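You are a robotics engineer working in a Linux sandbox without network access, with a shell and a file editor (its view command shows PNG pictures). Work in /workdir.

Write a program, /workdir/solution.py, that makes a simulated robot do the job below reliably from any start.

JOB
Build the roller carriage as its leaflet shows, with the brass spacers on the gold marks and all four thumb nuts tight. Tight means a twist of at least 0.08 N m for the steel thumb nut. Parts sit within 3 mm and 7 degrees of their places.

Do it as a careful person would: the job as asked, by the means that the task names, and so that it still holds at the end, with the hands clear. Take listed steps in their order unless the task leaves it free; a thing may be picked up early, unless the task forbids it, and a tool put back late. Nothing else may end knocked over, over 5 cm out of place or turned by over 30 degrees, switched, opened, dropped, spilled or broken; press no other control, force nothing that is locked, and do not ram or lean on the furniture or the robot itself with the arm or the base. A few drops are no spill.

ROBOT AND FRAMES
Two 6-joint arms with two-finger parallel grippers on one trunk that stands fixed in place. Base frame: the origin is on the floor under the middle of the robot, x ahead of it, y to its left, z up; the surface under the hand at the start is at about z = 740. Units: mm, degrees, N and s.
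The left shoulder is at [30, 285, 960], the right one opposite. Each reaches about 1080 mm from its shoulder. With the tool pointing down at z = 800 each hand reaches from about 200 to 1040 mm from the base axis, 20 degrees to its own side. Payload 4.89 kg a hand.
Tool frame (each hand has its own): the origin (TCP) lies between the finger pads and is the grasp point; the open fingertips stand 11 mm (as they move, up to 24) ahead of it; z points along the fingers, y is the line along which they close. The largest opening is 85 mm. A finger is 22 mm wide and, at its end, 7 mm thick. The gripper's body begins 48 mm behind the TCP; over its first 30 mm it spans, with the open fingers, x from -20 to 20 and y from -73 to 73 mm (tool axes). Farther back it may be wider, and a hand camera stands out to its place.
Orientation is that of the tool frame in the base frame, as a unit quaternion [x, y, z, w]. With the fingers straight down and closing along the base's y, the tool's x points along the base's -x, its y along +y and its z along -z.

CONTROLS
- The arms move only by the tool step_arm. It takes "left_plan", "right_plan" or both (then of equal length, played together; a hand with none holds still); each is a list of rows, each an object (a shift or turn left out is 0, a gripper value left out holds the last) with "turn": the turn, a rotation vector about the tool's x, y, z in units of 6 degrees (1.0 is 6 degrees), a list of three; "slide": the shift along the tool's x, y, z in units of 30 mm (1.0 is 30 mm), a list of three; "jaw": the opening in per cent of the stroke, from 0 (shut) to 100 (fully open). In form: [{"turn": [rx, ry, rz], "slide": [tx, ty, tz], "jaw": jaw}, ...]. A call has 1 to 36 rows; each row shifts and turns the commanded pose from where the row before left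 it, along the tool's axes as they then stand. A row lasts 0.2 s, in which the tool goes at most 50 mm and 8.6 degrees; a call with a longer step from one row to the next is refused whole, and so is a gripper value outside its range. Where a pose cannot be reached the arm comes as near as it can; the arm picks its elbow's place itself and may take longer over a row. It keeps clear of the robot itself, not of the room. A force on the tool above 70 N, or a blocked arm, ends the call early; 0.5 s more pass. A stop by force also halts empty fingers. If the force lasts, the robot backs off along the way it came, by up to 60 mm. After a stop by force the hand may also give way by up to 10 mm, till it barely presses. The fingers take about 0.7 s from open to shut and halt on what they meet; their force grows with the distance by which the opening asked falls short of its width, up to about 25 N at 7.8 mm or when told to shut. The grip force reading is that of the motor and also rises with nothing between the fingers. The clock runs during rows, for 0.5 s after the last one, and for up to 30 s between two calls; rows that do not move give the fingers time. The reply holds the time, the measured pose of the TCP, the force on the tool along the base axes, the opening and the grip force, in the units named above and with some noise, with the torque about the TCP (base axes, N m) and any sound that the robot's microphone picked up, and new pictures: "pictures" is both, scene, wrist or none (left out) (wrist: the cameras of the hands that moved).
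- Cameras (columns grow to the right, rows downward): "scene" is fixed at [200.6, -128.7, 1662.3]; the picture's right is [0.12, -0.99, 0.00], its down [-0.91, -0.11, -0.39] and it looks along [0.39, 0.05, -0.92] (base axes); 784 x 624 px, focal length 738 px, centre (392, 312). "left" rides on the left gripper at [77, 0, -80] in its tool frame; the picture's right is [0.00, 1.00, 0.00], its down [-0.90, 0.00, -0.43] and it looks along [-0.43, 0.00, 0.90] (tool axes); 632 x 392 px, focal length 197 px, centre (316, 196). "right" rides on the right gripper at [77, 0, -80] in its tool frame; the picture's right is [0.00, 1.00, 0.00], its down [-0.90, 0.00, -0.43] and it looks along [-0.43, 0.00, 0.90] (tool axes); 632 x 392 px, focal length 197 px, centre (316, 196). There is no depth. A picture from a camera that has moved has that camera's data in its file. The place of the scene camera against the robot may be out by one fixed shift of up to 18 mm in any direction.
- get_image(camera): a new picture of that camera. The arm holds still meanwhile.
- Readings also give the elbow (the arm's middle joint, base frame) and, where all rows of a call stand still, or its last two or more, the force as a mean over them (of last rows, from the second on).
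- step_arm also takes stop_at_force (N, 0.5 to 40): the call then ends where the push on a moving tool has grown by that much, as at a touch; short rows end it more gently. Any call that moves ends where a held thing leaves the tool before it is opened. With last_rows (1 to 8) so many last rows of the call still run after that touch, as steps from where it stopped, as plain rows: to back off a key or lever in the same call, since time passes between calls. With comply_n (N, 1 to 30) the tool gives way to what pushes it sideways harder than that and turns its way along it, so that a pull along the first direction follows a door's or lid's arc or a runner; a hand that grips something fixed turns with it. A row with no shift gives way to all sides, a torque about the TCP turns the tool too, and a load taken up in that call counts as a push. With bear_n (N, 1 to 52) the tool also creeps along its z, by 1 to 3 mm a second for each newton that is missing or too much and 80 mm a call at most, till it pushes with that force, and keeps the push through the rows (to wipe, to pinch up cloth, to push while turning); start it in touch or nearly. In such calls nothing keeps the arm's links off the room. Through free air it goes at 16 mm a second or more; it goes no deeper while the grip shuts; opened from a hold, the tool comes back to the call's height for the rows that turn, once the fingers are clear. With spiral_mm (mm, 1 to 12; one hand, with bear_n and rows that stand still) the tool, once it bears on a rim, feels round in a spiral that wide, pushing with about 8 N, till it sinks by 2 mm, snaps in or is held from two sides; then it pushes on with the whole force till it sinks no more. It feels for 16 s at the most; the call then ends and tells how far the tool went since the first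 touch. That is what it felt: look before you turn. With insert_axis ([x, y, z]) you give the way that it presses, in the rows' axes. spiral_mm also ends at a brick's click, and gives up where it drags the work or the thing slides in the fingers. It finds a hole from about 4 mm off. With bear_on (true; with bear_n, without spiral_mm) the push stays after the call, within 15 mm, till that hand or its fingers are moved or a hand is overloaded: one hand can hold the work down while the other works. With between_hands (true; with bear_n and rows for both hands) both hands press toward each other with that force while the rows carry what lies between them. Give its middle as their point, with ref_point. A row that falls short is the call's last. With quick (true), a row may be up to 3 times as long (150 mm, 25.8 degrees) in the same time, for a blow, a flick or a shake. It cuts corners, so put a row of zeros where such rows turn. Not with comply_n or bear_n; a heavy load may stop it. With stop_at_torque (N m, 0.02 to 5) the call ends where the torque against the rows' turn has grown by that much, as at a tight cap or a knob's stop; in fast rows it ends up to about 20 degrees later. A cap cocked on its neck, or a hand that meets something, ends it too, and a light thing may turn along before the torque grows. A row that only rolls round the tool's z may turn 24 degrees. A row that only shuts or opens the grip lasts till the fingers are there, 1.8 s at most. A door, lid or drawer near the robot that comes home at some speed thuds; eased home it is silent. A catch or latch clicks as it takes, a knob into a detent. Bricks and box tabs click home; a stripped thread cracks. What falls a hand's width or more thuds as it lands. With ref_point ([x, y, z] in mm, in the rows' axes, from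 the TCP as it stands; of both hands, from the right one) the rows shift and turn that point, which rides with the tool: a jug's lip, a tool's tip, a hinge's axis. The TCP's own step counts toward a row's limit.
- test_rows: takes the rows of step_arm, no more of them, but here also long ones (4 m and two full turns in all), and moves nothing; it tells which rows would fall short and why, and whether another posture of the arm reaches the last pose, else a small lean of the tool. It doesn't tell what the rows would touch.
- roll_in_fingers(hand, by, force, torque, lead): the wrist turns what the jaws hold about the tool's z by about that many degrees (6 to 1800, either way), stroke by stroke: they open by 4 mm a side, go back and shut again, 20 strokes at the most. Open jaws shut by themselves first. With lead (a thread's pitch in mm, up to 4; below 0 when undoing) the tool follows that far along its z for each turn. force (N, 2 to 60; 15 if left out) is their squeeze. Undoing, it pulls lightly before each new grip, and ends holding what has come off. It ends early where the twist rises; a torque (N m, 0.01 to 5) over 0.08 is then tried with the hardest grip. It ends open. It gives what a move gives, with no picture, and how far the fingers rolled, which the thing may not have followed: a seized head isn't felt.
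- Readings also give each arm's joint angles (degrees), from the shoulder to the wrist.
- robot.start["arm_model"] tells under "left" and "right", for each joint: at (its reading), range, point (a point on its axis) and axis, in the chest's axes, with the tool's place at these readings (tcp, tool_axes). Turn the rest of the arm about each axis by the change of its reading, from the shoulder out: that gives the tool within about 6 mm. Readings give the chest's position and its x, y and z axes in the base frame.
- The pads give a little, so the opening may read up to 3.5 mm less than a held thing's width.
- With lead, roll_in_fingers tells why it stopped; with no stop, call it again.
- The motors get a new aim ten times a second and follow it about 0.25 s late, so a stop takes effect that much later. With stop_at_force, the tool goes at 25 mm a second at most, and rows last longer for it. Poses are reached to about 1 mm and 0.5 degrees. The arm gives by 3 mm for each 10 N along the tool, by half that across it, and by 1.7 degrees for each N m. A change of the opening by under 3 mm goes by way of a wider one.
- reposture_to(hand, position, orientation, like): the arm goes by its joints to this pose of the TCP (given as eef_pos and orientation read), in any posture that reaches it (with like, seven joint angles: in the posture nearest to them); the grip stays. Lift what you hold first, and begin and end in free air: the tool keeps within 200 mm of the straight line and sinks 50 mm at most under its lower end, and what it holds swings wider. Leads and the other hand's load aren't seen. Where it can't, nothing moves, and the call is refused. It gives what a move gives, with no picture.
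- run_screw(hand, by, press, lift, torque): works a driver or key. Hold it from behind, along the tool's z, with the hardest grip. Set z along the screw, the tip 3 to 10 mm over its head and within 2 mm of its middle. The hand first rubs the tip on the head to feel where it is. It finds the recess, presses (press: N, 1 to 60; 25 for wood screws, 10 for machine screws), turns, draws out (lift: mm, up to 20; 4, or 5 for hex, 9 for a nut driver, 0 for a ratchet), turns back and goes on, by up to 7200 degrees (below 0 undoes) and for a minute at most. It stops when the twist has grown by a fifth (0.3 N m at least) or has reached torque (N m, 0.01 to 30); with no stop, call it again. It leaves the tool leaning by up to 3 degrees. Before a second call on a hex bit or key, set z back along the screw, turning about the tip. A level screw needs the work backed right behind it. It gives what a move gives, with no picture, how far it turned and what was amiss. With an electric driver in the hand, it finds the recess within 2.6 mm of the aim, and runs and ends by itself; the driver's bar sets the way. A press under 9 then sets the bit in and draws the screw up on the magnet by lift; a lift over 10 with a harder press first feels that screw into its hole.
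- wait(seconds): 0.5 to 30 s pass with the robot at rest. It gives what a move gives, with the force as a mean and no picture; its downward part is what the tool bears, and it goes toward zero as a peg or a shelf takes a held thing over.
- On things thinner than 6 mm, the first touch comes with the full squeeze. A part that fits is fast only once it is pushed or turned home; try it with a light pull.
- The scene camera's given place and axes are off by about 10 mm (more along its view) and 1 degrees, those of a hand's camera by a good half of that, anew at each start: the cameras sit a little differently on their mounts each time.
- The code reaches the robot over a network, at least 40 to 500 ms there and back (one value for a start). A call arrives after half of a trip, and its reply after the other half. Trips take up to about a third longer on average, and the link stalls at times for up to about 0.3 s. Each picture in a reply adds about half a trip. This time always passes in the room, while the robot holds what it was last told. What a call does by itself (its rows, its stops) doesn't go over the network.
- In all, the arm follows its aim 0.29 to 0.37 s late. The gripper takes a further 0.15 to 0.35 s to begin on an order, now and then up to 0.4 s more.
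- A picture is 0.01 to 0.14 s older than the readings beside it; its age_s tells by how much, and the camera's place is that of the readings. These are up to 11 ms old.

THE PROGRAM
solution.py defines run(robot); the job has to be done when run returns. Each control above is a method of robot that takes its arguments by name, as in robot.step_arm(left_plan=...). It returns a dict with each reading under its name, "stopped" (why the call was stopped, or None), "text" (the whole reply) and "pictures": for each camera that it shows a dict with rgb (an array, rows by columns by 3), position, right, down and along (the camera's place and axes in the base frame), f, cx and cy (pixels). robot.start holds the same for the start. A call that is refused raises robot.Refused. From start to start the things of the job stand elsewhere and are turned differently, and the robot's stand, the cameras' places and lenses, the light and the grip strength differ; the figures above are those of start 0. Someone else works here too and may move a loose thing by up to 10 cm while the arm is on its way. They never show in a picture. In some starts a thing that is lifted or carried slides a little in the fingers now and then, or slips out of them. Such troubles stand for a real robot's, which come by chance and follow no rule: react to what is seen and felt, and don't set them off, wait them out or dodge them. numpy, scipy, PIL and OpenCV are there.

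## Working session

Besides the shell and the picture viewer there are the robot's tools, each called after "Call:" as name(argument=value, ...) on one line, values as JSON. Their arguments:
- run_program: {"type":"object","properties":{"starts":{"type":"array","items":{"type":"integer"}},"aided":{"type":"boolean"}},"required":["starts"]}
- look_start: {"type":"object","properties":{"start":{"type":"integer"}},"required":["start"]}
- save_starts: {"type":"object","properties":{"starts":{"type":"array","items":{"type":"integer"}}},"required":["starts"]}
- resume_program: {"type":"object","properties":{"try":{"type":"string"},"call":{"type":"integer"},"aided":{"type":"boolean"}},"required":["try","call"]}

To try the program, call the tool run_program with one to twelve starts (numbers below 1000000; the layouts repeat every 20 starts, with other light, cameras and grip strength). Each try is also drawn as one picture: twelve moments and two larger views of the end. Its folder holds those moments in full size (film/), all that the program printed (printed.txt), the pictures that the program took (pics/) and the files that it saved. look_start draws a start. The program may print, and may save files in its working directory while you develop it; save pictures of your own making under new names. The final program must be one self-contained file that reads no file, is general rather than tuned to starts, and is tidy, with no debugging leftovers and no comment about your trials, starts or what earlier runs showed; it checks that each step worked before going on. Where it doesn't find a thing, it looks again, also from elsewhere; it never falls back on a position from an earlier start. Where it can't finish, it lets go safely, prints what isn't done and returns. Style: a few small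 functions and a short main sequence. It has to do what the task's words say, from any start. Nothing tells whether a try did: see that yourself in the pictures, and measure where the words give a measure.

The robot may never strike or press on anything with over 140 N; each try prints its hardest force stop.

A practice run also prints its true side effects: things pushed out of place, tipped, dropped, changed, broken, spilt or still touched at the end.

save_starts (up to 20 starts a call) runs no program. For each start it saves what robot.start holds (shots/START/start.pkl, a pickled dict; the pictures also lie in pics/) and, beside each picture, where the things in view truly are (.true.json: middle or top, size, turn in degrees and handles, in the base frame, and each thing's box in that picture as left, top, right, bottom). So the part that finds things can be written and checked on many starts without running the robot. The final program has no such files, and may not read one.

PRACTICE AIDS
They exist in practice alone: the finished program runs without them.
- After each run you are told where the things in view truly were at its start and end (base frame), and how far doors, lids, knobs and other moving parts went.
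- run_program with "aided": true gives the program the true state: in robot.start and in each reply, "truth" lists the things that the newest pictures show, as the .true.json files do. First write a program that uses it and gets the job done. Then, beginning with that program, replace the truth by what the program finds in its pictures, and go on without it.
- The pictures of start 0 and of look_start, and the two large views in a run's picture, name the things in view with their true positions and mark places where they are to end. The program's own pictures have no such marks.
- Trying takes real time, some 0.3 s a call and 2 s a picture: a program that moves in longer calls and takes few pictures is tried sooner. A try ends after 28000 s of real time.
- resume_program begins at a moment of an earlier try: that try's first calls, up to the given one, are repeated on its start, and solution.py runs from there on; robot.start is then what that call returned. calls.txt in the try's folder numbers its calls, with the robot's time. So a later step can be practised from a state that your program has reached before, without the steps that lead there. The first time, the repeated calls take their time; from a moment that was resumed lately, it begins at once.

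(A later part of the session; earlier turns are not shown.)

```bash
cd /workdir && ls && ls dev && cat dev/job.py
```

```text
dev
pics
runs
shots
solution.py
start0
v
base.py
build.py
cal0.py
cal1.py
cal2.py
data.py
hooks.py
job.py
lg.sh
look.py
motion.py
t1.py
t2.py
t3.py
t4.py
t5.py
t6.py
t7.py
t8.py
t9.py
vis0.py
vision.py
vision_old.py
x_motion.py
x_notight.py
from motion import *

# ---------------------------------------------------------------- finding things

TRAVEL = STUD_TOP + 12  # height of the fingertips over the bench on the way
LOOKOUTS = [((430, 0), 0), ((610, 0), 20), ((520, -200), 15), ((520, 200), 15), ((330, -100), 0)]  # place, lean
CALIBRATION_POSES = [  # yaw, lean, cant; the plate's middle from the fingertips, in the tool's axes
    ((-50, 0, 0), (57, 60, 86)), ((-100, 0, 0), (57, 0, 64)), ((-30, 0, 15), (57, 0, 86)), ((20, 18, 0), (57, 0, 96)),
    ((70, 0, -15), (57, 0, 86)), ((140, 0, 0), (57, 0, 64)), ((80, 0, 0), (57, -60, 86))]


class Workplace:
    """The hands and what they have seen: the bench, the plate and the loose parts."""

    def __init__(self, robot):
        self.hands = [Hand(robot, side) for side in ARM_BASES]
        self.hand = self.hands[0]
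        self.bench_z = NOMINAL_BENCH_Z
        self.spots = np.empty((0, 2))  # places where the bench is bare
        self.plate = None
        self.parts = []

    def on_plate(self, xy):
        return self.plate.xy + turned(xy, self.plate.yaw)

    def close_up(self, xy):
        """Look for the plate from above that place. Gives the picture, or None if it isn't in it."""
        self.hand.travel(self.hand.reaching(xy + (55, 0), self.bench_z + 176, 0))
        view = self.hand.look()
        plate = find_plate(view, self.bench_z, self.plate)
        self.plate = plate or self.plate
        return plate and view

    def survey(self):
        """Look over the bench from high up till the plate is found. Gives a close picture of it."""
        guesses, bare = [], False
        for xy, lean in LOOKOUTS:
            self.hand.travel(pose(xy, CLEAR_Z, 0, lean))
            view = self.hand.look()
            rgb, grid = view.from_above((600, 0), self.bench_z, 600, 5)
            bare |= ndimage.binary_erosion(is_bench(rgb), iterations=3)
            self.spots = grid[::8, ::8][bare[::8, ::8]]
            guesses = sorted(guesses + [spot_plate(view, self.bench_z)], key=lambda guess: guess[0])
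            if len(guesses) > 1 and (view := self.close_up(guesses.pop()[1])):
                return view
        raise Trouble("the plate is nowhere to be seen")

    def calibrate_camera(self):
        """Learn how the working hand's camera sits, from views of the plate from all sides."""
        hand = self.hand
        mirror = np.sign(-hand.base[1])
        hand.open_to(0)
        for _ in range(3):
            views = [self.plate and self.close_up(self.plate.xy) or self.survey()]
            for angles, offset in CALIBRATION_POSES:
                goal = pose(self.plate.xy, self.bench_z + PLATE_THICKNESS, *np.multiply(angles, (mirror, 1, mirror)))
                goal[:3] -= attitude(goal).apply(np.multiply(offset, (1, mirror, 1)))
                hand.move(goal)
                views.append(hand.look())
            mount, bench_z, xy, yaw = calibrate(views, self.plate, self.bench_z)
            plates = [fit_plate(view, xy, yaw, bench_z) for view in views]
            if np.median([plate.support for plate in plates]) > 0.25 and all(
                    distance(plate.xy, xy) < 1.5 for plate in plates):
                hand.mount, self.bench_z, self.plate.xy, self.plate.yaw = mount, bench_z, xy, yaw
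                return
        raise Trouble("the views of the plate don't agree")

    def hand_for(self, xy):
        """The hand to work there, ready for it and with the other one out of its way."""
        best = min(self.hands, key=lambda hand: max(distance(xy, hand.base), UPRIGHT_REACH))
        if best is not self.hand:
            self.hand.park()
            self.hand = best
        if best.mount is None:
            self.calibrate_camera()
        return best

    def over_plate(self, place, hand):
        """The pose above a stud or a bar's place: square to the plate, and with the camera over it."""
        xy = self.on_plate(place)
        outward = [place * (1, 0), place * (0, 1)] if place[1] else [(0, -1), (0, 1)]
        aside = min((wrapped(self.plate.yaw + bearing(way) - hand.facing(xy)) for way in outward), key=abs)
        return pose(xy, self.bench_z + TRAVEL, hand.facing(xy) + aside)

    def check_plate(self):
        """Measure the plate anew, wherever it may have been moved. Gives the picture."""
        view = self.hand.look()
        plate = fit_plate(view, self.plate.xy, self.plate.yaw, self.bench_z)
        if plate.support > 0.2:
            self.plate = plate
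            return view
        self.survey()
        raise Trouble("the plate has been moved")

    def note_parts(self, view, centre, half):
        seen = find_parts(view, centre, half, self.bench_z)
        self.parts = seen + [old for old in self.parts if all(distance(old.xy, new.xy) > 14 for new in seen)]
        return seen

    def locate(self, kind, near):
        """A loose part of that kind. If none is known, the bench is searched from near outward."""
        spots = self.spots[distance(self.spots, self.plate.xy) < 520]
        while not any(part.kind is kind for part in self.parts):
            if not len(spots):
                raise Trouble(f"no {kind.name} is to be seen")
            spot = spots[distance(spots, near).argmin()]
            hand = self.hand if distance(spot, self.hand.base) < UPRIGHT_REACH + 60 else self.hand_for(spot)
            hand.travel(hand.reaching(spot, self.bench_z + 136, hand.facing(spot)) + pose((0, 0), 0, 0, 8))
            view = hand.look()
            self.note_parts(view, view.eye, 260)
            spots = spots[(distance(spots, spot) > 45) & ~view.shows_well(raised(spots, self.bench_z))]
        return max((part for part in self.parts if part.kind is kind), key=lambda part: part.support)


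# ---------------------------------------------------------------- handling the parts

FINGER_ROOM = 16.0  # how much wider than a part the fingers open to take it


@dataclass
class Step:
    kind: Kind
    place: np.ndarray  # in the plate's axes
    seat: float        # height of the part's underside over the bench


LEAFLET = ([Step(ROUND, stud, 10) for stud in STUDS[:2]] + [Step(BRASS, stud, 10) for stud in STUDS[2:]]
           + [Step(ROLLER, stud, 22) for stud in STUDS] + [Step(BAR, stud * (1, 0), 34) for stud in STUDS[::2]]
           + [Step(NUT, stud, 49) for stud in STUDS])


def grip_yaws(part, facing):
    """The yaws at which the fingers close squarely on the part."""
    period = part.kind.symmetry or 10
    return facing + wrapped(part.yaw + 90 + np.arange(0, 180, period) - facing, 180)


def grip_yaw(work, hand, view, part):
    """The yaw with the most room for the fingers and the camera."""
    facing = hand.facing(part.xy)
    fingers = [(x, side * (part.kind.width / 2 + y)) for x in range(-12, 13, 4) for y in range(7, 22, 3)
               for side in (-1, 1)]
    camera = [(-x, y) for x in (45, 60) for y in (-15, 0, 15)]
    stiffness = 1 / 900 if distance(part.xy, hand.base) < UPRIGHT_REACH else 1 / 100

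    def crowding(yaw):
        covered = ~is_bench(view.colours(raised(part.xy + turned(fingers + camera, yaw), work.bench_z)))
        studs = abs(turned(work.on_plate(STUDS) - part.xy, -yaw))
        return covered.mean() + (studs < (28, 72)).all(1).sum() + stiffness * abs(yaw - facing)

    return min(grip_yaws(part, facing), key=crowding)


def look_at(work, hand, part):
    """See the part afresh from where the hand is. Gives the picture and the new sighting."""
    view = hand.look()
    work.parts.remove(part)
    for seen in work.note_parts(view, part.xy, 120):
        if seen.kind is part.kind and distance(seen.xy, part.xy) < 8:
            return view, seen
    raise Trouble(f"the {part.kind.name} isn't where it was")


def pick(work, part):
    """Take the part from the bench and lift it. Gives the hand that holds it."""
    kind, hand = part.kind, work.hand_for(part.xy)
    facing = hand.facing(part.xy)
    hand.open_to(kind.width + FINGER_ROOM)
    yaw = min(grip_yaws(part, facing), key=lambda yaw: abs(yaw - facing))
    hand.travel(hand.reaching(part.xy, work.bench_z + TRAVEL, yaw))
    view, part = look_at(work, hand, part)
    yaw = grip_yaw(work, hand, view, part)
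    hand.travel(hand.reaching(part.xy, work.bench_z + 30, yaw), step=12)
    _, part = look_at(work, hand, part)
    if kind.symmetry:
        yaw += wrapped(part.yaw + 90 - yaw, kind.symmetry)
    hand.move(hand.reaching(part.xy, work.bench_z + 22, yaw), step=3)
    low = work.bench_z + 2.2 + 11 * heading(hand.aim[4])[1]
    if hand.lower_to(low, step=2.5) and hand.at[2] > low + 2.5:
        raise Trouble(f"something is in the way of the {kind.name}")
    hand.open_to(0)
    if not hand.holds(kind):
        hand.open_to(hand.opening + FINGER_ROOM)
        raise Trouble(f"the fingers missed the {kind.name}")
    work.parts.remove(part)
    hand.taken_at = pose(hand.aim, hand.at[2], *hand.aim[3:])
    hand.rise_to(hand.at[2] + TRAVEL)
    return hand


def held_part(work, hand, view, kind):
    """Where the picture shows the part in the fingers."""
    top = hand.at[2] - hand.taken_at[2] + work.bench_z + kind.height
    guesses = [(hand.at[:2], hand.at[3] + 90)] + [(seen.xy, seen.yaw) for seen in matches(view, kind, hand.at, 12, top)]
    part = max((fit(view, kind.edges, xy, yaw, top) for xy, yaw in guesses), key=lambda seen: seen.support)
    if not hand.holds(kind) or part.support < 0.3:
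        raise Trouble(f"the {kind.name} has slipped")
    return part


def line_up(work, hand, step):
    """Bring the held part's hole, or a bar's two, just above the studs."""
    goal = work.over_plate(step.place, hand)
    hand.move(pose(goal, hand.aim[2], goal[3], hand.aim[4]), step=30)
    for _ in range(3):
        part = held_part(work, hand, work.check_plate(), step.kind)
        turn = wrapped(work.plate.yaw - part.yaw, 180) if step.kind is BAR else 0
        xy = work.on_plate(step.place) + turned(hand.at[:2] - part.xy, turn)
        correction = distance(xy, hand.aim)
        hand.move(pose(xy, hand.taken_at[2] + STUD_TOP + 8, hand.at[3] + turn, hand.aim[4]), step=1.5, swing=2)
        if correction < 4:
            return


def slide_on(hand, step):
    """Lower the held part to its seat. Where it catches on a stud it is eased off, and at last felt into place."""
    seat = hand.taken_at[2] + step.seat
    for attempt in range(10):
        touched = hand.lower_to(seat - 4, step=1.5 if step.kind is NUT else 2.5)
        if attempt in (3, 7) and hand.at[2] > seat + 4 and hand.holds(step.kind):
            hand.send([{}], bear_n=6, spiral_mm=3, insert_axis=attitude(hand.at).inv().apply(-UP).tolist())
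        if not hand.holds(step.kind):
            raise Trouble(f"the {step.kind.name} has slipped")
        if not touched:
            raise Trouble(f"the {step.kind.name} finds no seat")
        if hand.at[2] <= seat + 4:
            hand.open_to(step.kind.width + 10)
            hand.taken_at = None
            return
        hand.shift(z=1.5, step=0.6)
    raise Trouble(f"the {step.kind.name} doesn't go on")


def let_go(work):
    """Lift the working hand off the work, after it has put what it still holds back where that was."""
    hand, back = work.hand, work.hand.taken_at
    hand.rise_to(work.bench_z + TRAVEL, step=12)
    if back is not None and hand.opening > 5:
        hand.travel(back + pose((0, 0), TRAVEL, 0), step=30)
        hand.lower_to(back[2], step=3)
        hand.open_to(hand.opening + FINGER_ROOM)
        hand.rise_to(work.bench_z + TRAVEL)
    hand.taken_at = None


def is_seated(work, step):
    """Feel whether a part that got away over its place has landed in it."""
    hand, low = work.hand, work.bench_z + step.seat + 3
    hand.open_to(step.kind.width + 10)
    hand.move(work.over_plate(step.place, hand), step=5)
    blocked = hand.lower_to(low, step=3)
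    if not blocked:
        hand.open_to(0)
    seated = not blocked and hand.holds(step.kind)
    hand.open_to(step.kind.width + 10)
    hand.rise_to(work.bench_z + TRAVEL)
    return seated


def mount(work, step):
    """Fetch a part and put it in its place, beginning anew if it is moved, missed or lost on the way."""
    near = work.plate.xy
    for _ in range(8):
        part = work.locate(step.kind, near)
        try:
            hand = pick(work, part)
            line_up(work, hand, step)
            slide_on(hand, step)
            return let_go(work)
        except Trouble as trouble:
            print(f"Trying again: {trouble}.")
        near = work.hand.at
        let_go(work)
        if distance(work.hand.at, work.on_plate(step.place)) < 15 and is_seated(work, step):
            return
    raise Trouble(f"the {step.kind.name} can't be put on")


# ---------------------------------------------------------------- tightening

STROKE = 300.0      # degrees that the wrist turns a nut in one grip
PITCH = 1.0
THREAD_TURNS = 6
TIGHT = 0.18        # N m


def regrip_nut(hand, xy, z, yaw, opening):
    hand.open_to(NUT.width + 9)
    if hand.aim[4:].any():
        hand.move(pose(xy, z, hand.aim[3]))
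    hand.move(pose(xy, z, yaw), swing=23.5)
    hand.open_to(opening)


def tighten(work, step):
    """Run the nut down stroke by stroke, then turn it slowly with a hard grip till it resists."""
    hand = work.hand_for(work.on_plate(step.place))
    hand.open_to(NUT.width + 9)
    hand.travel(work.over_plate(step.place, hand))
    work.check_plate()
    xy, z = work.on_plate(step.place), work.bench_z + step.seat - 1
    hand.move(pose(xy, work.bench_z + STUD_TOP + 8, hand.aim[3]), step=2)
    if hand.lower_to(z, step=3):
        raise Trouble("the fingers don't get around the thumb nut")
    run_down = 0
    for _ in range(14):
        regrip_nut(hand, xy, z, hand.facing(xy) + STROKE / 2, NUT.width - 4)
        start = hand.at[3]
        hand.shift(z=-PITCH * STROKE / 360, yaw=-STROKE, swing=23.5, stop_at_torque=0.09)
        run_down += start - hand.at[3]
        if run_down > 360 * THREAD_TURNS - 120:
            break
    resisted = 0
    for _ in range(8):
        regrip_nut(hand, xy, z, hand.facing(xy), 0)
        resisted += hand.shift(yaw=-105, swing=3, stop_at_torque=TIGHT)
        if resisted == 2:
            break
    hand.open_to(NUT.width + 9)
    let_go(work)
    if resisted < 2:
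        raise Trouble("the thumb nut doesn't get tight")


def run(robot):
    work, steps = Workplace(robot), list(LEAFLET)
    try:
        for hand in reversed(work.hands):
            hand.rise_to(CLEAR_Z)
        work.hands[1].park()
        work.calibrate_camera()
        while steps:
            mount(work, steps[0])
            if steps[0].kind is NUT:
                tighten(work, steps[0])
            steps.pop(0)
    except (Trouble, robot.Refused) as trouble:
        print(f"Stopped: {trouble}. Not done: {', '.join(step.kind.name for step in steps)}.")
    let_go(work)
    work.hand.park()
```

```bash
cd /workdir && cat dev/motion.py && cat dev/hooks.py && cat dev/lg.sh && cat dev/build.py && cat dev/data.py
```

```text
from vision import *

# ---------------------------------------------------------------- moving

FINGERTIP = np.array([0.0, 0.0, 24.0])  # from the TCP, in the tool's axes
POINTING_DOWN = Rotation.from_quat([0, 1, 0, 0])
ARM_BASES = {"right": (60.0, -420.0), "left": (60.0, 420.0)}
UPRIGHT_REACH = 885.0  # from an arm's base, with the fingers straight down
WRIST_LENGTH = 280.0
CLEAR_Z = 1076.0  # fingertips above everything on the bench
TOUCH = 5.0  # N


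class Trouble(Exception):
    """A step didn't work."""


def pose(xy, z, yaw, lean=0.0, cant=0.0):
    """A hand's pose: the point between its fingertips, its yaw, and how far the fingers point ahead and aside."""
    return np.array([xy[0], xy[1], z, yaw, lean, cant], float)


def attitude(at):
    return Rotation.from_euler("ZYX", at[3:] * [1, -1, -1], degrees=True) * POINTING_DOWN


def row(start, end):
    """The row of step_arm that leads from one pose to the next."""
    turn = attitude(start).inv() * attitude(end)
    slide = attitude(start).inv().apply(end[:3] - start[:3]) + FINGERTIP - turn.apply(FINGERTIP)
    return {"slide": (slide / 30).round(6).tolist(), "turn": (turn.as_rotvec(degrees=True) / 6).round(6).tolist()}


class Hand:
    """One arm. aim is the pose it was last told, at the pose it measures."""

    def __init__(self, robot, side):
        self.robot, self.side, self.base = robot, side, np.array(ARM_BASES[side])
        self.mount = None
        self.taken_at = None  # the pose in which it took the part that it holds
        self.aim = np.zeros(6)
        self.read(robot.start)
        self.aim = self.at

    def read(self, reply):
        self.tcp = np.array(reply[f"{self.side}_eef_pos"], float)
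        self.opening = reply[f"{self.side}_gripper_width"]
        rotation = Rotation.from_quat(reply[f"{self.side}_orientation"])
        yaw, lean, cant = (rotation * POINTING_DOWN.inv()).as_euler("ZYX", degrees=True) * [1, -1, -1]
        tip = self.tcp + rotation.apply(FINGERTIP)
        self.at = pose(tip, tip[2], self.facing(tip) + wrapped(yaw - self.facing(tip)), lean, cant)

    def facing(self, xy):
        """The yaw there at which the wrist is mid-way in its range and the camera is on the robot's side."""
        return bearing(xy[:2] - self.base)

    def reaching(self, xy, z, yaw):
        """The pose there, with no more lean than it takes to reach so far."""
        lean = np.degrees(max(distance(xy, self.base) - UPRIGHT_REACH, 0) / WRIST_LENGTH)
        return pose(xy, z, yaw, min(lean / max(heading(yaw - self.facing(xy))[0], 0.5), 25))

    def send(self, rows, **options):
        reply = self.robot.step_arm(**{f"{self.side}_plan": rows}, **options)
        self.read(reply)
        if "row's line" in (reply["stopped"] or ""):
            self.aim = pose(self.aim, self.at[2], *self.aim[3:])
        elif reply["stopped"]:
            self.aim = self.at
        return reply

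    def move(self, goal, step=45.0, swing=7.5, **stop):
        """Go straight to a pose, by step mm and swing degrees a row. True if the stop asked for ended the move."""
        span = goal - self.aim
        count = int(max(np.linalg.norm(span[:3]) / step, np.linalg.norm(span[3:]) / swing)) + 1
        path = np.linspace(self.aim, goal, count + 1)
        rows = [row(*pair) for pair in zip(path, path[1:])]
        for first in range(0, count, 36):
            stopped = self.send(rows[first:first + 36], **stop)["stopped"]
            if stopped and not stop:
                raise Trouble(stopped)
            if stopped:
                return True
        self.aim = goal
        return False

    def shift(self, z=0.0, yaw=0.0, **options):
        return self.move(self.aim + pose((0, 0), z, yaw), **options)

    def rise_to(self, z, step=20.0):
        if z > self.aim[2] + 2:
            self.shift(z=z - self.aim[2], step=step)

    def travel(self, goal, step=45.0):
        """Go up, across and down to a pose."""
        self.rise_to(goal[2], step)
        if self.aim[2] > goal[2] + 20:
            self.move(pose(goal, self.aim[2], *goal[3:]), step)
        self.move(goal, step)

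    def lower_to(self, z, step=2.0):
        """Go straight down; true if it touched something on the way."""
        return self.shift(z=z - self.aim[2], step=step, stop_at_force=TOUCH)

    def open_to(self, width):
        self.send([{"jaw": min(width / 0.85, 100)}])

    def holds(self, kind):
        return abs(self.opening - kind.width) < 2

    def look(self):
        picture = self.send([{}], pictures="wrist")["pictures"][self.side]
        return View(picture, self.tcp, self.mount)

    def park(self):
        self.travel(pose(self.base + (280, 0), CLEAR_Z, 0))


# ================================================================ DEV HOOKS
import pickle as _pk, time as _time, traceback as _tb
np.set_printoptions(suppress=True, precision=2, linewidth=200)
_LOG = open('log.txt', 'w', buffering=1); _VIEWS = []; _S = dict(call=0, t=0, truth=[], t0=_time.time(), depth=0, work=None)
def _say(*a): print(f"[{_S['call']} {_S['t']:.0f}s rt{_time.time()-_S['t0']:.0f}]" + ' ' * _S['depth'], *a, file=_LOG)
def _short(x):
    if isinstance(x, Sighting): return f"<{x.kind.name if x.kind else ''} {x.xy} yaw {x.yaw:.1f} sup {x.support:.2f} gr {x.growth}>"
    if isinstance(x, Kind): return x.name
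    if isinstance(x, Step): return f"{x.kind.name}@{x.place}"
    if isinstance(x, (Workplace, View, Edge)): return ''
    if isinstance(x, Hand): return x.side
    if isinstance(x, (list, tuple)): return '[' + ' '.join(_short(i) for i in x) + ']'
    if isinstance(x, float): return f'{x:.2f}'
    return str(x)
_send = Hand.send
def _logged_send(self, rows, **o):
    r = _send(self, rows, **o); _S['call'] += 1; _S['t'] = r['time_s']; h = self.side
    what = f"jaw{rows[0]['jaw']*.85:.0f}" if 'jaw' in rows[0] else f'{len(rows)}r'
    _say(f"  . {h[0]} {what} {({k: v for k, v in o.items() if k != 'insert_axis'}) or ''} at {self.at} F {r[h+'_wrist_force']} Mz {r[h+'_moment'][2]} w {self.opening} g {r[h+'_finger_force']} j7 {r[h+'_joint angles'][6]}", (r['stopped'] or '')[11:110])
    if r.get('truth') and ('pictures' in o or self.taken_at is not None):
        _S['truth'] = r['truth']
        _say('    T', [(t['name'].split()[-1][:5], t['centre'], t.get('yaw'), t.get('tilt')) for t in r['truth'] if 'plate' in t['name'] or (distance(t['centre'], self.at) < 25 or t.get('tilt', 0) > 3) and 'box' not in t['name']])
    if 'pictures' in o:
        p = r['pictures'][h]
        _VIEWS.append(dict(call=_S['call'], side=h, tcp=self.tcp, at=self.at, mount=self.mount, taken_at=self.taken_at, truth=r.get('truth'), bench_z=_S['work'].bench_z,
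                           plate=_S['work'].plate and (_S['work'].plate.xy, _S['work'].plate.yaw), stack=[f.name for f in _tb.extract_stack() if not f.name.startswith('_')][-5:], step=_S.get('step'),
                           picture=dict(p, rgb=cv2.imencode('.png', np.asarray(p['rgb']))[1])))
    return r
Hand.send = _logged_send
def _wrap(owner, name, quiet=False):
    f = owner.get(name) if isinstance(owner, dict) else getattr(owner, name, None)
    if f is None: return
    def _g(*a, **k):
        for x in a:
            if isinstance(x, Step): _S['step'] = (x.kind.name, x.place, x.seat)
            if isinstance(x, Workplace): _S['work'] = x
        if not quiet: _say('>', name, _short(a))
        _S['depth'] += 1
        try: out = f(*a, **k)
        except Exception as e: _say('!', name, repr(e)); raise
        finally: _S['depth'] -= 1
        if out is not None: _say('<', name, _short(out), _short(a[0].plate) if name == 'check_plate' else '')
        return out
    if isinstance(owner, dict): owner[name] = _g
    else: setattr(owner, name, _g)
for _n in 'mount pick line_up slide_on is_seated tighten stand_up'.split(): _wrap(globals(), _n)
for _n in 'held_part look_at calibrate find_plate grip_yaw'.split(): _wrap(globals(), _n, True)
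for _n in 'locate __init__'.split(): _wrap(Workplace, _n)
_wrap(Workplace, 'check_plate', True); _wrap(Hand, 'settle')
_run = run
def run(robot):
    try: _run(robot)
    finally: _pk.dump(_VIEWS, open('views.pkl', 'wb')); print(f"calls {_S['call']} rt {_time.time()-_S['t0']:.0f}")
#!/bin/bash
# lg.sh run from to : compact log between calls
awk -v a=$2 -v b=$3 '{n=substr($1,2)+0} n>=a&&n<=b' runs/$1/log.txt | sed "s/; the commanded.*//; s/the force on the tool changed by as much as was asked/FORCE/; s/(right hand)://; s/(left hand)://; s/{'pictures': 'wrist'}/PIC/; s/'stop_at_//; s/\.0\([],]\)/\1/g; s/  */ /g; s/('plate[^)]*), //" | cut -c1-${4:-190}
"""usage: build.py [extra dev files...]; without any it writes the clean final file"""
import sys,re
D='/workdir/dev/'
text=''
for n in ['vision','motion','job']:
    text+=re.sub(r'\Afrom \w+ import \*\n','\n',open(D+n+'.py').read())
for n in sys.argv[1:]: text+=open(D+n+'.py').read()
compile(text,'solution.py','exec'); open('/workdir/solution.py','w').write(text); print(len(text.splitlines()),'lines')
import pickle,glob,numpy as np,re
RUNS=sorted(glob.glob('/workdir/runs/00[89]_start*'),key=lambda s:int(s.split('start')[1]))
def load(d):
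    L=pickle.load(open(d+'/log.pkl','rb')); return L[:-1],L[-1][1]
def tile(ims,n,path='/workdir/v/a.png'):
    import cv2
    ims=[np.clip(i,0,255).astype(np.uint8) for i in ims]; ims=[np.dstack([i]*3) if i.ndim==2 else i for i in ims]
    ims+= [ims[0]*0]*(-len(ims)%n)
    cv2.imwrite(path,np.vstack([np.hstack(ims[i:i+n]) for i in range(0,len(ims),n)])[...,::-1])
def views(d,where=None):
    import cv2
    from vision import View
    for e in pickle.load(open(f'/workdir/runs/{d}/views.pkl','rb')):
        if where is None or where(e):
            e['view']=View(dict(e['picture'],rgb=cv2.imdecode(e['picture']['rgb'],1)),e['tcp'],e['mount']); e['run']=d; yield e
```

```bash
cd /workdir && cat dev/vision.py
```

```text
from dataclasses import dataclass

import cv2
import numpy as np
from scipy import ndimage
from scipy.linalg import eigvalsh
from scipy.optimize import least_squares
from scipy.spatial.transform import Rotation

# ---------------------------------------------------------------- the kit (mm, degrees)

NOMINAL_BENCH_Z = 740.0
PLATE_HALF = np.array([58.0, 62.0])
PLATE_THICKNESS = 10.0
STUDS = np.array([[-34.0, -40.0], [-34.0, 40.0], [34.0, -40.0], [34.0, 40.0]])  # plain pair, then gold pair
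STUD_TOP = 60.0
GOLD_RADIUS = 13.0
UP = np.array([0.0, 0.0, 1.0])
LIGHT, GREEN = (0.3, 0.5, 0.2), (-1.4, 2.0, -0.6)


def heading(degrees):
    """Level unit vector(s) at that angle from the base's x."""
    angle = np.radians(degrees)
    return np.stack([np.cos(angle), np.sin(angle)], axis=-1)


def turned(xy, degrees):
    c, s = heading(degrees)
    return np.asarray(xy) @ np.array([[c, s], [-s, c]])


def bearing(xy):
    return np.degrees(np.arctan2(xy[1], xy[0]))


def wrapped(degrees, period=360.0):
    return (degrees + period / 2) % period - period / 2


def raised(xy, z):
    """Level coordinates with a height added."""
    xy = np.asarray(xy, float)
    return np.concatenate([xy, np.broadcast_to(z, xy.shape[:-1])[..., None]], axis=-1)


def distance(a, b):
    return np.linalg.norm(np.asarray(a)[..., :2] - np.asarray(b)[..., :2], axis=-1)


@dataclass
class Edge:
    """A closed edge, depth under a top face. rising: the mix of red, green and blue that grows outward, if known."""
    points: np.ndarray
    normals: np.ndarray
    rising: tuple = None
    depth: float = 0.0


def circle(radius, centre=(0.0, 0.0), **traits):
    normals = heading(np.linspace(0, 360, int(12 + 4 * radius), endpoint=False))
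    return Edge(centre + radius * normals, normals, **traits)


def polygon(apothems, half_sides, **traits):
    points, normals = [], []
    for k, (apothem, half) in enumerate(zip(apothems, half_sides)):
        angle = 360 * k / len(apothems)
        along = np.linspace(-0.85 * half, 0.85 * half, int(5 + half / 2))
        points.append(apothem * heading(angle) + np.outer(along, heading(angle + 90)))
        normals.append(np.tile(heading(angle), (len(along), 1)))
    return Edge(np.vstack(points), np.vstack(normals), **traits)


@dataclass(eq=False)
class Kind:
    name: str
    width: float     # between the fingers
    height: float
    radius: float    # of the circle around it
    symmetry: float  # the least turn that maps it on itself; 0 if it is round
    edges: list      # the outline last


BORE = circle(4.2, rising=LIGHT)
ROUND = Kind("round spacer", 16.2, 12, 8, 0, [BORE, circle(7.9)])
BRASS = Kind("brass spacer", 17, 12, 10, 60, [BORE, polygon([8.4] * 6, [4.4] * 6)])
ROLLER = Kind("guide roller", 31.7, 12, 16, 0, [BORE, circle(9.0), circle(16.1, depth=2.5)])
BAR = Kind("bridge bar", 22, 9, 53, 180,
           [circle(4.4, (0, y), rising=LIGHT) for y in (-40, 40)] + [polygon([11, 52] * 2, [52, 11] * 2)])
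NUT = Kind("thumb nut", 19.7, 14, 10, 0, [circle(3.1, rising=LIGHT), circle(9.7)])
KINDS = (ROUND, BRASS, ROLLER, BAR, NUT)
PLATE_RIM = polygon(np.tile(PLATE_HALF, 2), np.tile(PLATE_HALF[::-1], 2), rising=GREEN, depth=1.0)
GOLD_MARKS = [circle(GOLD_RADIUS, stud) for stud in STUDS[2:]]


# ---------------------------------------------------------------- seeing

BENCH_RGB = np.array([95.0, 122.0, 107.0])
OPPONENT = np.array([[0.3, -1.5, 0.0], [0.5, 1.5, 1.0], [0.2, 0.0, -1.0]])


def greenness(rgb):
    """About 1 on the bench, lit or shaded, 0 on grey things and below 0 on warm ones."""
    return (rgb[..., 1] - 0.7 * rgb[..., 0] - 0.3 * rgb[..., 2]) / (rgb.sum(-1) + 10) / 0.07


def warmth(rgb):
    """About 0 on grey things, 0.3 on gold and 0.5 on orange."""
    return (rgb[..., 0] - rgb[..., 2]) / (rgb.sum(-1) + 10)


def is_bench(rgb):
    return (greenness(rgb) > 0.45) & (warmth(rgb) < 0.08)


def is_plate(rgb):
    return ~is_bench(rgb) & (warmth(rgb) < 0.1) & (rgb[..., 1] > 0) & (rgb[..., 1] < BENCH_RGB[1])


def is_orange(rgb):
    return greenness(rgb) < -1


def is_brassy(rgb):
    return (warmth(rgb) > 0.06) & ~is_orange(rgb)


def is_grey(rgb):
    return (warmth(rgb) <= 0.06) & ~is_bench(rgb)


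def white_balanced(rgb):
    """The picture scaled so that the green bench has its usual colour."""
    rgb = rgb.astype(np.float32)
    soft = cv2.blur(rgb, (5, 5))[::4, ::4].reshape(-1, 3)
    soft = soft[(warmth(soft) < 0.1) & (soft[:, 1] > 35)]
    green = greenness(soft)
    bench = soft[green >= np.percentile(green, 95) - 0.35]
    return rgb * (BENCH_RGB / np.median(bench, axis=0)).astype(np.float32)


class View:
    """A hand picture with the camera's pose. mount: its shift from the TCP and its twist, in its own axes."""

    def __init__(self, picture, tcp, mount):
        self.rgb = white_balanced(picture["rgb"])
        self.focal = picture["f"]
        self.centre = np.array([picture["cx"], picture["cy"]]) - 0.5
        self.stated_axes = np.array([picture["right"], picture["down"], picture["along"]]).T
        self.tcp = np.array(tcp, float)
        self.remount(np.r_[(picture["position"] - self.tcp) @ self.stated_axes, 0, 0, 0] if mount is None else mount)

    def remount(self, mount):
        self.mount = mount
        self.eye = self.tcp + self.stated_axes @ mount[:3]
        self.axes = self.stated_axes @ Rotation.from_rotvec(mount[3:], degrees=True).as_matrix()

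    def pixels(self, points):
        local = (points - self.eye) @ self.axes
        return self.centre + self.focal * local[..., :2] / np.maximum(local[..., 2:], 1e-3)

    def on_plane(self, pixels, z):
        rays = raised((pixels - self.centre) / self.focal, 1.0) @ self.axes.T
        return self.eye[:2] + rays[..., :2] * ((z - self.eye[2]) / rays[..., 2])[..., None]

    def colours(self, points):
        """The colours seen at a list or grid of points; black outside the picture."""
        uv = np.clip(self.pixels(points), -9, 9999).astype(np.float32).reshape(len(points), -1, 2)
        return cv2.remap(self.rgb, uv, None, cv2.INTER_CUBIC).clip(0).reshape(points.shape)

    def shows_well(self, points):
        """Which points are near, well inside the picture and clear of the fingers."""
        u, v = (self.pixels(points) - self.centre).T
        return (abs(u) < 230) & (v > -165) & (v < 10) & (distance(points, self.eye) < 220)

    def from_above(self, centre, z, half, cell):
        """A square of the level plane at z, redrawn as a map: its colours and their coordinates."""
        steps = np.arange(-half, half + cell / 2, cell)
        xy = np.stack(np.meshgrid(centre[0] + steps, centre[1] + steps), axis=-1)
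        return self.colours(raised(xy, z)), xy


def trace(view, points, normals, reach, rising):
    """How far along each normal the picture's edge lies from its point; NaN where there is none."""
    cell = 0.1 if reach < 3 else 0.3
    steps = np.arange(-reach - 8 * cell, reach + 8.5 * cell, cell)
    rgb = view.colours(points[:, None] + raised(normals, 0.0)[:, None] * steps[:, None])
    tones = (rgb @ rising).clip(10) if rising else rgb @ OPPONENT
    slope = ndimage.gaussian_filter1d(tones, 3, axis=1, order=1)[:, 8:-8] / cell
    strength = slope if rising else np.linalg.norm(slope, axis=2)
    peak = strength.argmax(axis=1)
    clear = (peak > 0) & (peak < strength.shape[1] - 1) & (strength.max(axis=1) > 4) & (rgb.sum(2).min(1) > 0)
    gaps = steps[8:-8][peak]
    if rising is GREEN:
        clear &= is_plate(view.colours(points + raised(normals * (gaps[:, None] - 2.5), 0.0)))
    return np.where(clear, gaps, np.nan)


def placed(edge, view, xy, yaw, z):
    """The edge's points and normals in the base frame. Of the plate, it is the outline as the camera sees it."""
    points, normals = xy + turned(edge.points, yaw), turned(edge.normals, yaw)
    depth = edge.depth
    if edge is PLATE_RIM:
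        depth = np.where(((view.eye[:2] - points) * normals).sum(1) > 0, PLATE_THICKNESS - depth, depth)
    return raised(points, z - depth), normals


@dataclass(eq=False)
class Sighting:
    xy: np.ndarray
    yaw: float
    support: float      # the share of its edges seen where they should be, in the direction where it is least
    growth: np.ndarray  # by how much each edge looks wider than it should
    kind: Kind = None


def fit(view, edges, xy, yaw, z, reaches=(1.8, 1.2, 1.0), firmness=2.0):
    """Shift and turn a top face at height z till its edges lie on those of the picture."""
    xy, growth = np.array(xy, float), np.zeros(len(edges))
    for reach in reaches:
        rows, gaps = [], []
        for k, edge in enumerate(edges):
            points, normals = placed(edge, view, xy, yaw, z)
            lever = (turned(points[:, :2] - xy, 90) * normals).sum(1) * np.radians(1)
            rows.append(np.column_stack([normals, lever, np.tile(np.eye(len(edges))[k], (len(points), 1))]))
            points += raised(normals * growth[k], 0.0)
            gaps.append(growth[k] + trace(view, points, normals, reach, edge.rising))
        rows, gaps = np.vstack(rows), np.nan_to_num(np.concatenate(gaps), nan=1e3)
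        stiffness, change = np.diag([0.1, 0.1, 1e-4] + [firmness] * len(edges)), np.zeros(rows.shape[1])
        for scale in np.geomspace(reach, reach / 3, 6):
            weighted = rows.T / (1 + ((gaps - rows @ change) / scale) ** 2) ** 2
            change = np.linalg.solve(weighted @ rows + stiffness, weighted @ gaps)
        xy, yaw, growth = xy + change[:2], yaw + change[2], change[3:]
    pixel = np.linalg.norm(view.eye - raised(xy, z)) / view.focal
    agrees, normals = abs(gaps - rows @ change) < 0.25 + 0.25 * pixel, rows[:, :2]
    support = eigvalsh(normals[agrees].T @ normals[agrees], normals.T @ normals)[0]
    return Sighting(xy, yaw, support, growth)


def fit_plate(view, xy, yaw, bench_z, reaches=(10, 6, 3, 1.8, 1.2), firmness=1e3):
    return fit(view, [PLATE_RIM], xy, yaw, bench_z + PLATE_THICKNESS, reaches, firmness)


def spot_plate(view, bench_z):
    """The picture's best likeness of a plate with bench all round it: how good it is, its middle, a side's yaw."""
    rgb, xy = view.from_above(view.tcp, bench_z + PLATE_THICKNESS, 450, 3)
    bench = is_bench(rgb).astype(np.float32)
    body = (is_plate(rgb) | is_orange(rgb)).astype(np.float32)
    window = xy[:67, :67] - xy[33, 33]
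    guesses = []
    for yaw in range(0, 90, 5):
        out = abs(turned(window, -yaw)).max(-1) - PLATE_HALF.mean()
        inside, around = out < -4, (out > 4) & (out < 14)
        score = cv2.filter2D(body, -1, inside / inside.sum()) * cv2.filter2D(bench, -1, around / around.sum())
        guesses.append((score.max(), xy.reshape(-1, 2)[score.argmax()], yaw))
    return max(guesses, key=lambda guess: guess[0])


def find_plate(view, bench_z, former=None):
    """The plate in a close picture, or None. Its yaw points to the gold marks, or follows a former sighting's."""
    _, middle, yaw = spot_plate(view, bench_z)
    plate = max((fit_plate(view, middle, yaw + turn, bench_z, firmness=2) for turn in (0, 90)),
                key=lambda seen: seen.support)
    if plate.support < 0.25:
        return None
    if former:
        plate.yaw = former.yaw + wrapped(plate.yaw - former.yaw, 180)
        return plate
    rings = plate.xy + turned(STUDS[:, None] + circle(0.7 * GOLD_RADIUS).points, plate.yaw)
    gold = (warmth(view.colours(raised(rings, bench_z + PLATE_THICKNESS))) > 0.12).reshape(2, -1).mean(1)
    plate.yaw += 180 * (gold[0] > gold[1])
    return plate if abs(gold[0] - gold[1]) > 0.35 else None


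def calibrate(views, plate, bench_z):
    """From several views of the plate: the camera's mount, the bench's height, the plate's place and yaw."""
    guess = solution = np.r_[views[0].mount, bench_z, plate.xy, plate.yaw]
    leeway = np.r_[[8] * 3, [2] * 3, 5, [1e3] * 3]

    def misfit(state, marks):
        gaps = [(state - guess) / leeway * 0.2]
        for view, edge, found, pixels in marks:
            view.remount(state[:6])
            points, normals = placed(edge, view, state[7:9], state[9], state[6] + PLATE_THICKNESS)
            seen = view.on_plane(pixels, points[found, 2])
            gaps.append(((seen - points[found, :2]) * normals[found]).sum(1))
        return np.concatenate(gaps)

    for reaches in ((20, 12, 7, 4), (3, 1.5), (1.5,)):
        marks, top = [], solution[6] + PLATE_THICKNESS
        for view in views:
            view.remount(solution[:6])
            seen = fit_plate(view, solution[7:9], solution[9], solution[6], reaches, firmness=2)
            for edge in [PLATE_RIM] + GOLD_MARKS:
                points, normals = placed(edge, view, seen.xy, seen.yaw, top)
                gaps = trace(view, points, normals, 1.5 * reaches[-1], edge.rising)
                found = ~np.isnan(gaps)
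                marks.append((view, edge, found, view.pixels((points + raised(normals * gaps[:, None], 0.0))[found])))
        solution = least_squares(misfit, solution, args=(marks,), loss="cauchy", f_scale=reaches[-1] / 5).x
    return solution[:6], solution[6], solution[7:9], solution[9]


def edge_directions(rgb):
    """The direction of the edge in each cell of a map as a doubled angle (cos, sin), fading where it is plain."""
    tones = cv2.GaussianBlur(np.log(rgb + 20) @ OPPONENT.astype(np.float32), (0, 0), 0.7)
    down, across = np.gradient(tones, axis=(0, 1))
    slope = across + 1j * down
    return (slope ** 2).sum(2) / ((abs(slope) ** 2).sum(2) + 0.04 ** 2)


def likeness(directions, edges, yaw):
    """How well the edges, turned by yaw, agree with the map's around each of its millimetre cells."""
    points = turned(np.vstack([edge.points for edge in edges]), yaw).round().astype(int)
    normals = turned(np.vstack([edge.normals for edge in edges]), yaw) @ [1, 1j]
    half = abs(points).max()
    stencil = np.zeros((2 * half + 1,) * 2, np.complex64)
    np.add.at(stencil, (points[:, 1] + half, points[:, 0] + half), normals ** 2 / len(points))
    return cv2.filter2D(directions.real, -1, stencil.real) + cv2.filter2D(directions.imag, -1, stencil.imag)


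def matches(view, kind, centre, half, z):
    """Where, in a square around centre, the picture shows the top of such a part at height z."""
    rgb, xy = view.from_above(centre, z, int(half + kind.radius + 3), 1)
    directions = edge_directions(rgb)
    yaws = np.arange(0, kind.symmetry or 1, 150 / kind.radius)
    scores = np.array([likeness(directions, kind.edges, yaw) for yaw in yaws])
    best = scores.max(0) * (abs(xy - centre[:2]).max(2) <= half)
    found = []
    for cell in zip(*np.nonzero((best == ndimage.maximum_filter(best, 15)) & (best > 0.42))):
        seen = fit(view, kind.edges, xy[cell], yaws[scores[(slice(None), *cell)].argmax()], z)
        seen.kind = kind
        seen.support = (seen.support + best[cell]) / 2 - 0.3 * (abs(seen.growth) - 0.5).clip(0).sum()
        found.append(seen)
    return found


def looks_right(view, part, top, is_ground):
    """Whether the part's top has the colour of its kind, and the ground shows beside it."""
    outline = part.kind.edges[-1]
    beside = view.colours(raised(part.xy + turned(outline.points + 3 * outline.normals, part.yaw), top))
    face = np.median(view.colours(raised(part.xy + circle(6).points, top)), axis=0)
    coloured = part.kind is BAR or (is_brassy(face) if part.kind is BRASS else is_grey(face))
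    return coloured and is_ground(beside).mean() > 0.25


def find_parts(view, centre, half, ground_z, is_ground=is_bench):
    """The parts that lie flat on the ground in a square around centre."""
    parts = []
    found = [seen for kind in KINDS for seen in matches(view, kind, centre, half, ground_z + kind.height)
             if seen.support > 0.55 and looks_right(view, seen, ground_z + kind.height, is_ground)]
    for seen in sorted(found, key=lambda seen: -seen.support):
        if all(distance(seen.xy, part.xy) > 14 for part in parts):
            parts.append(seen)
    return parts
```

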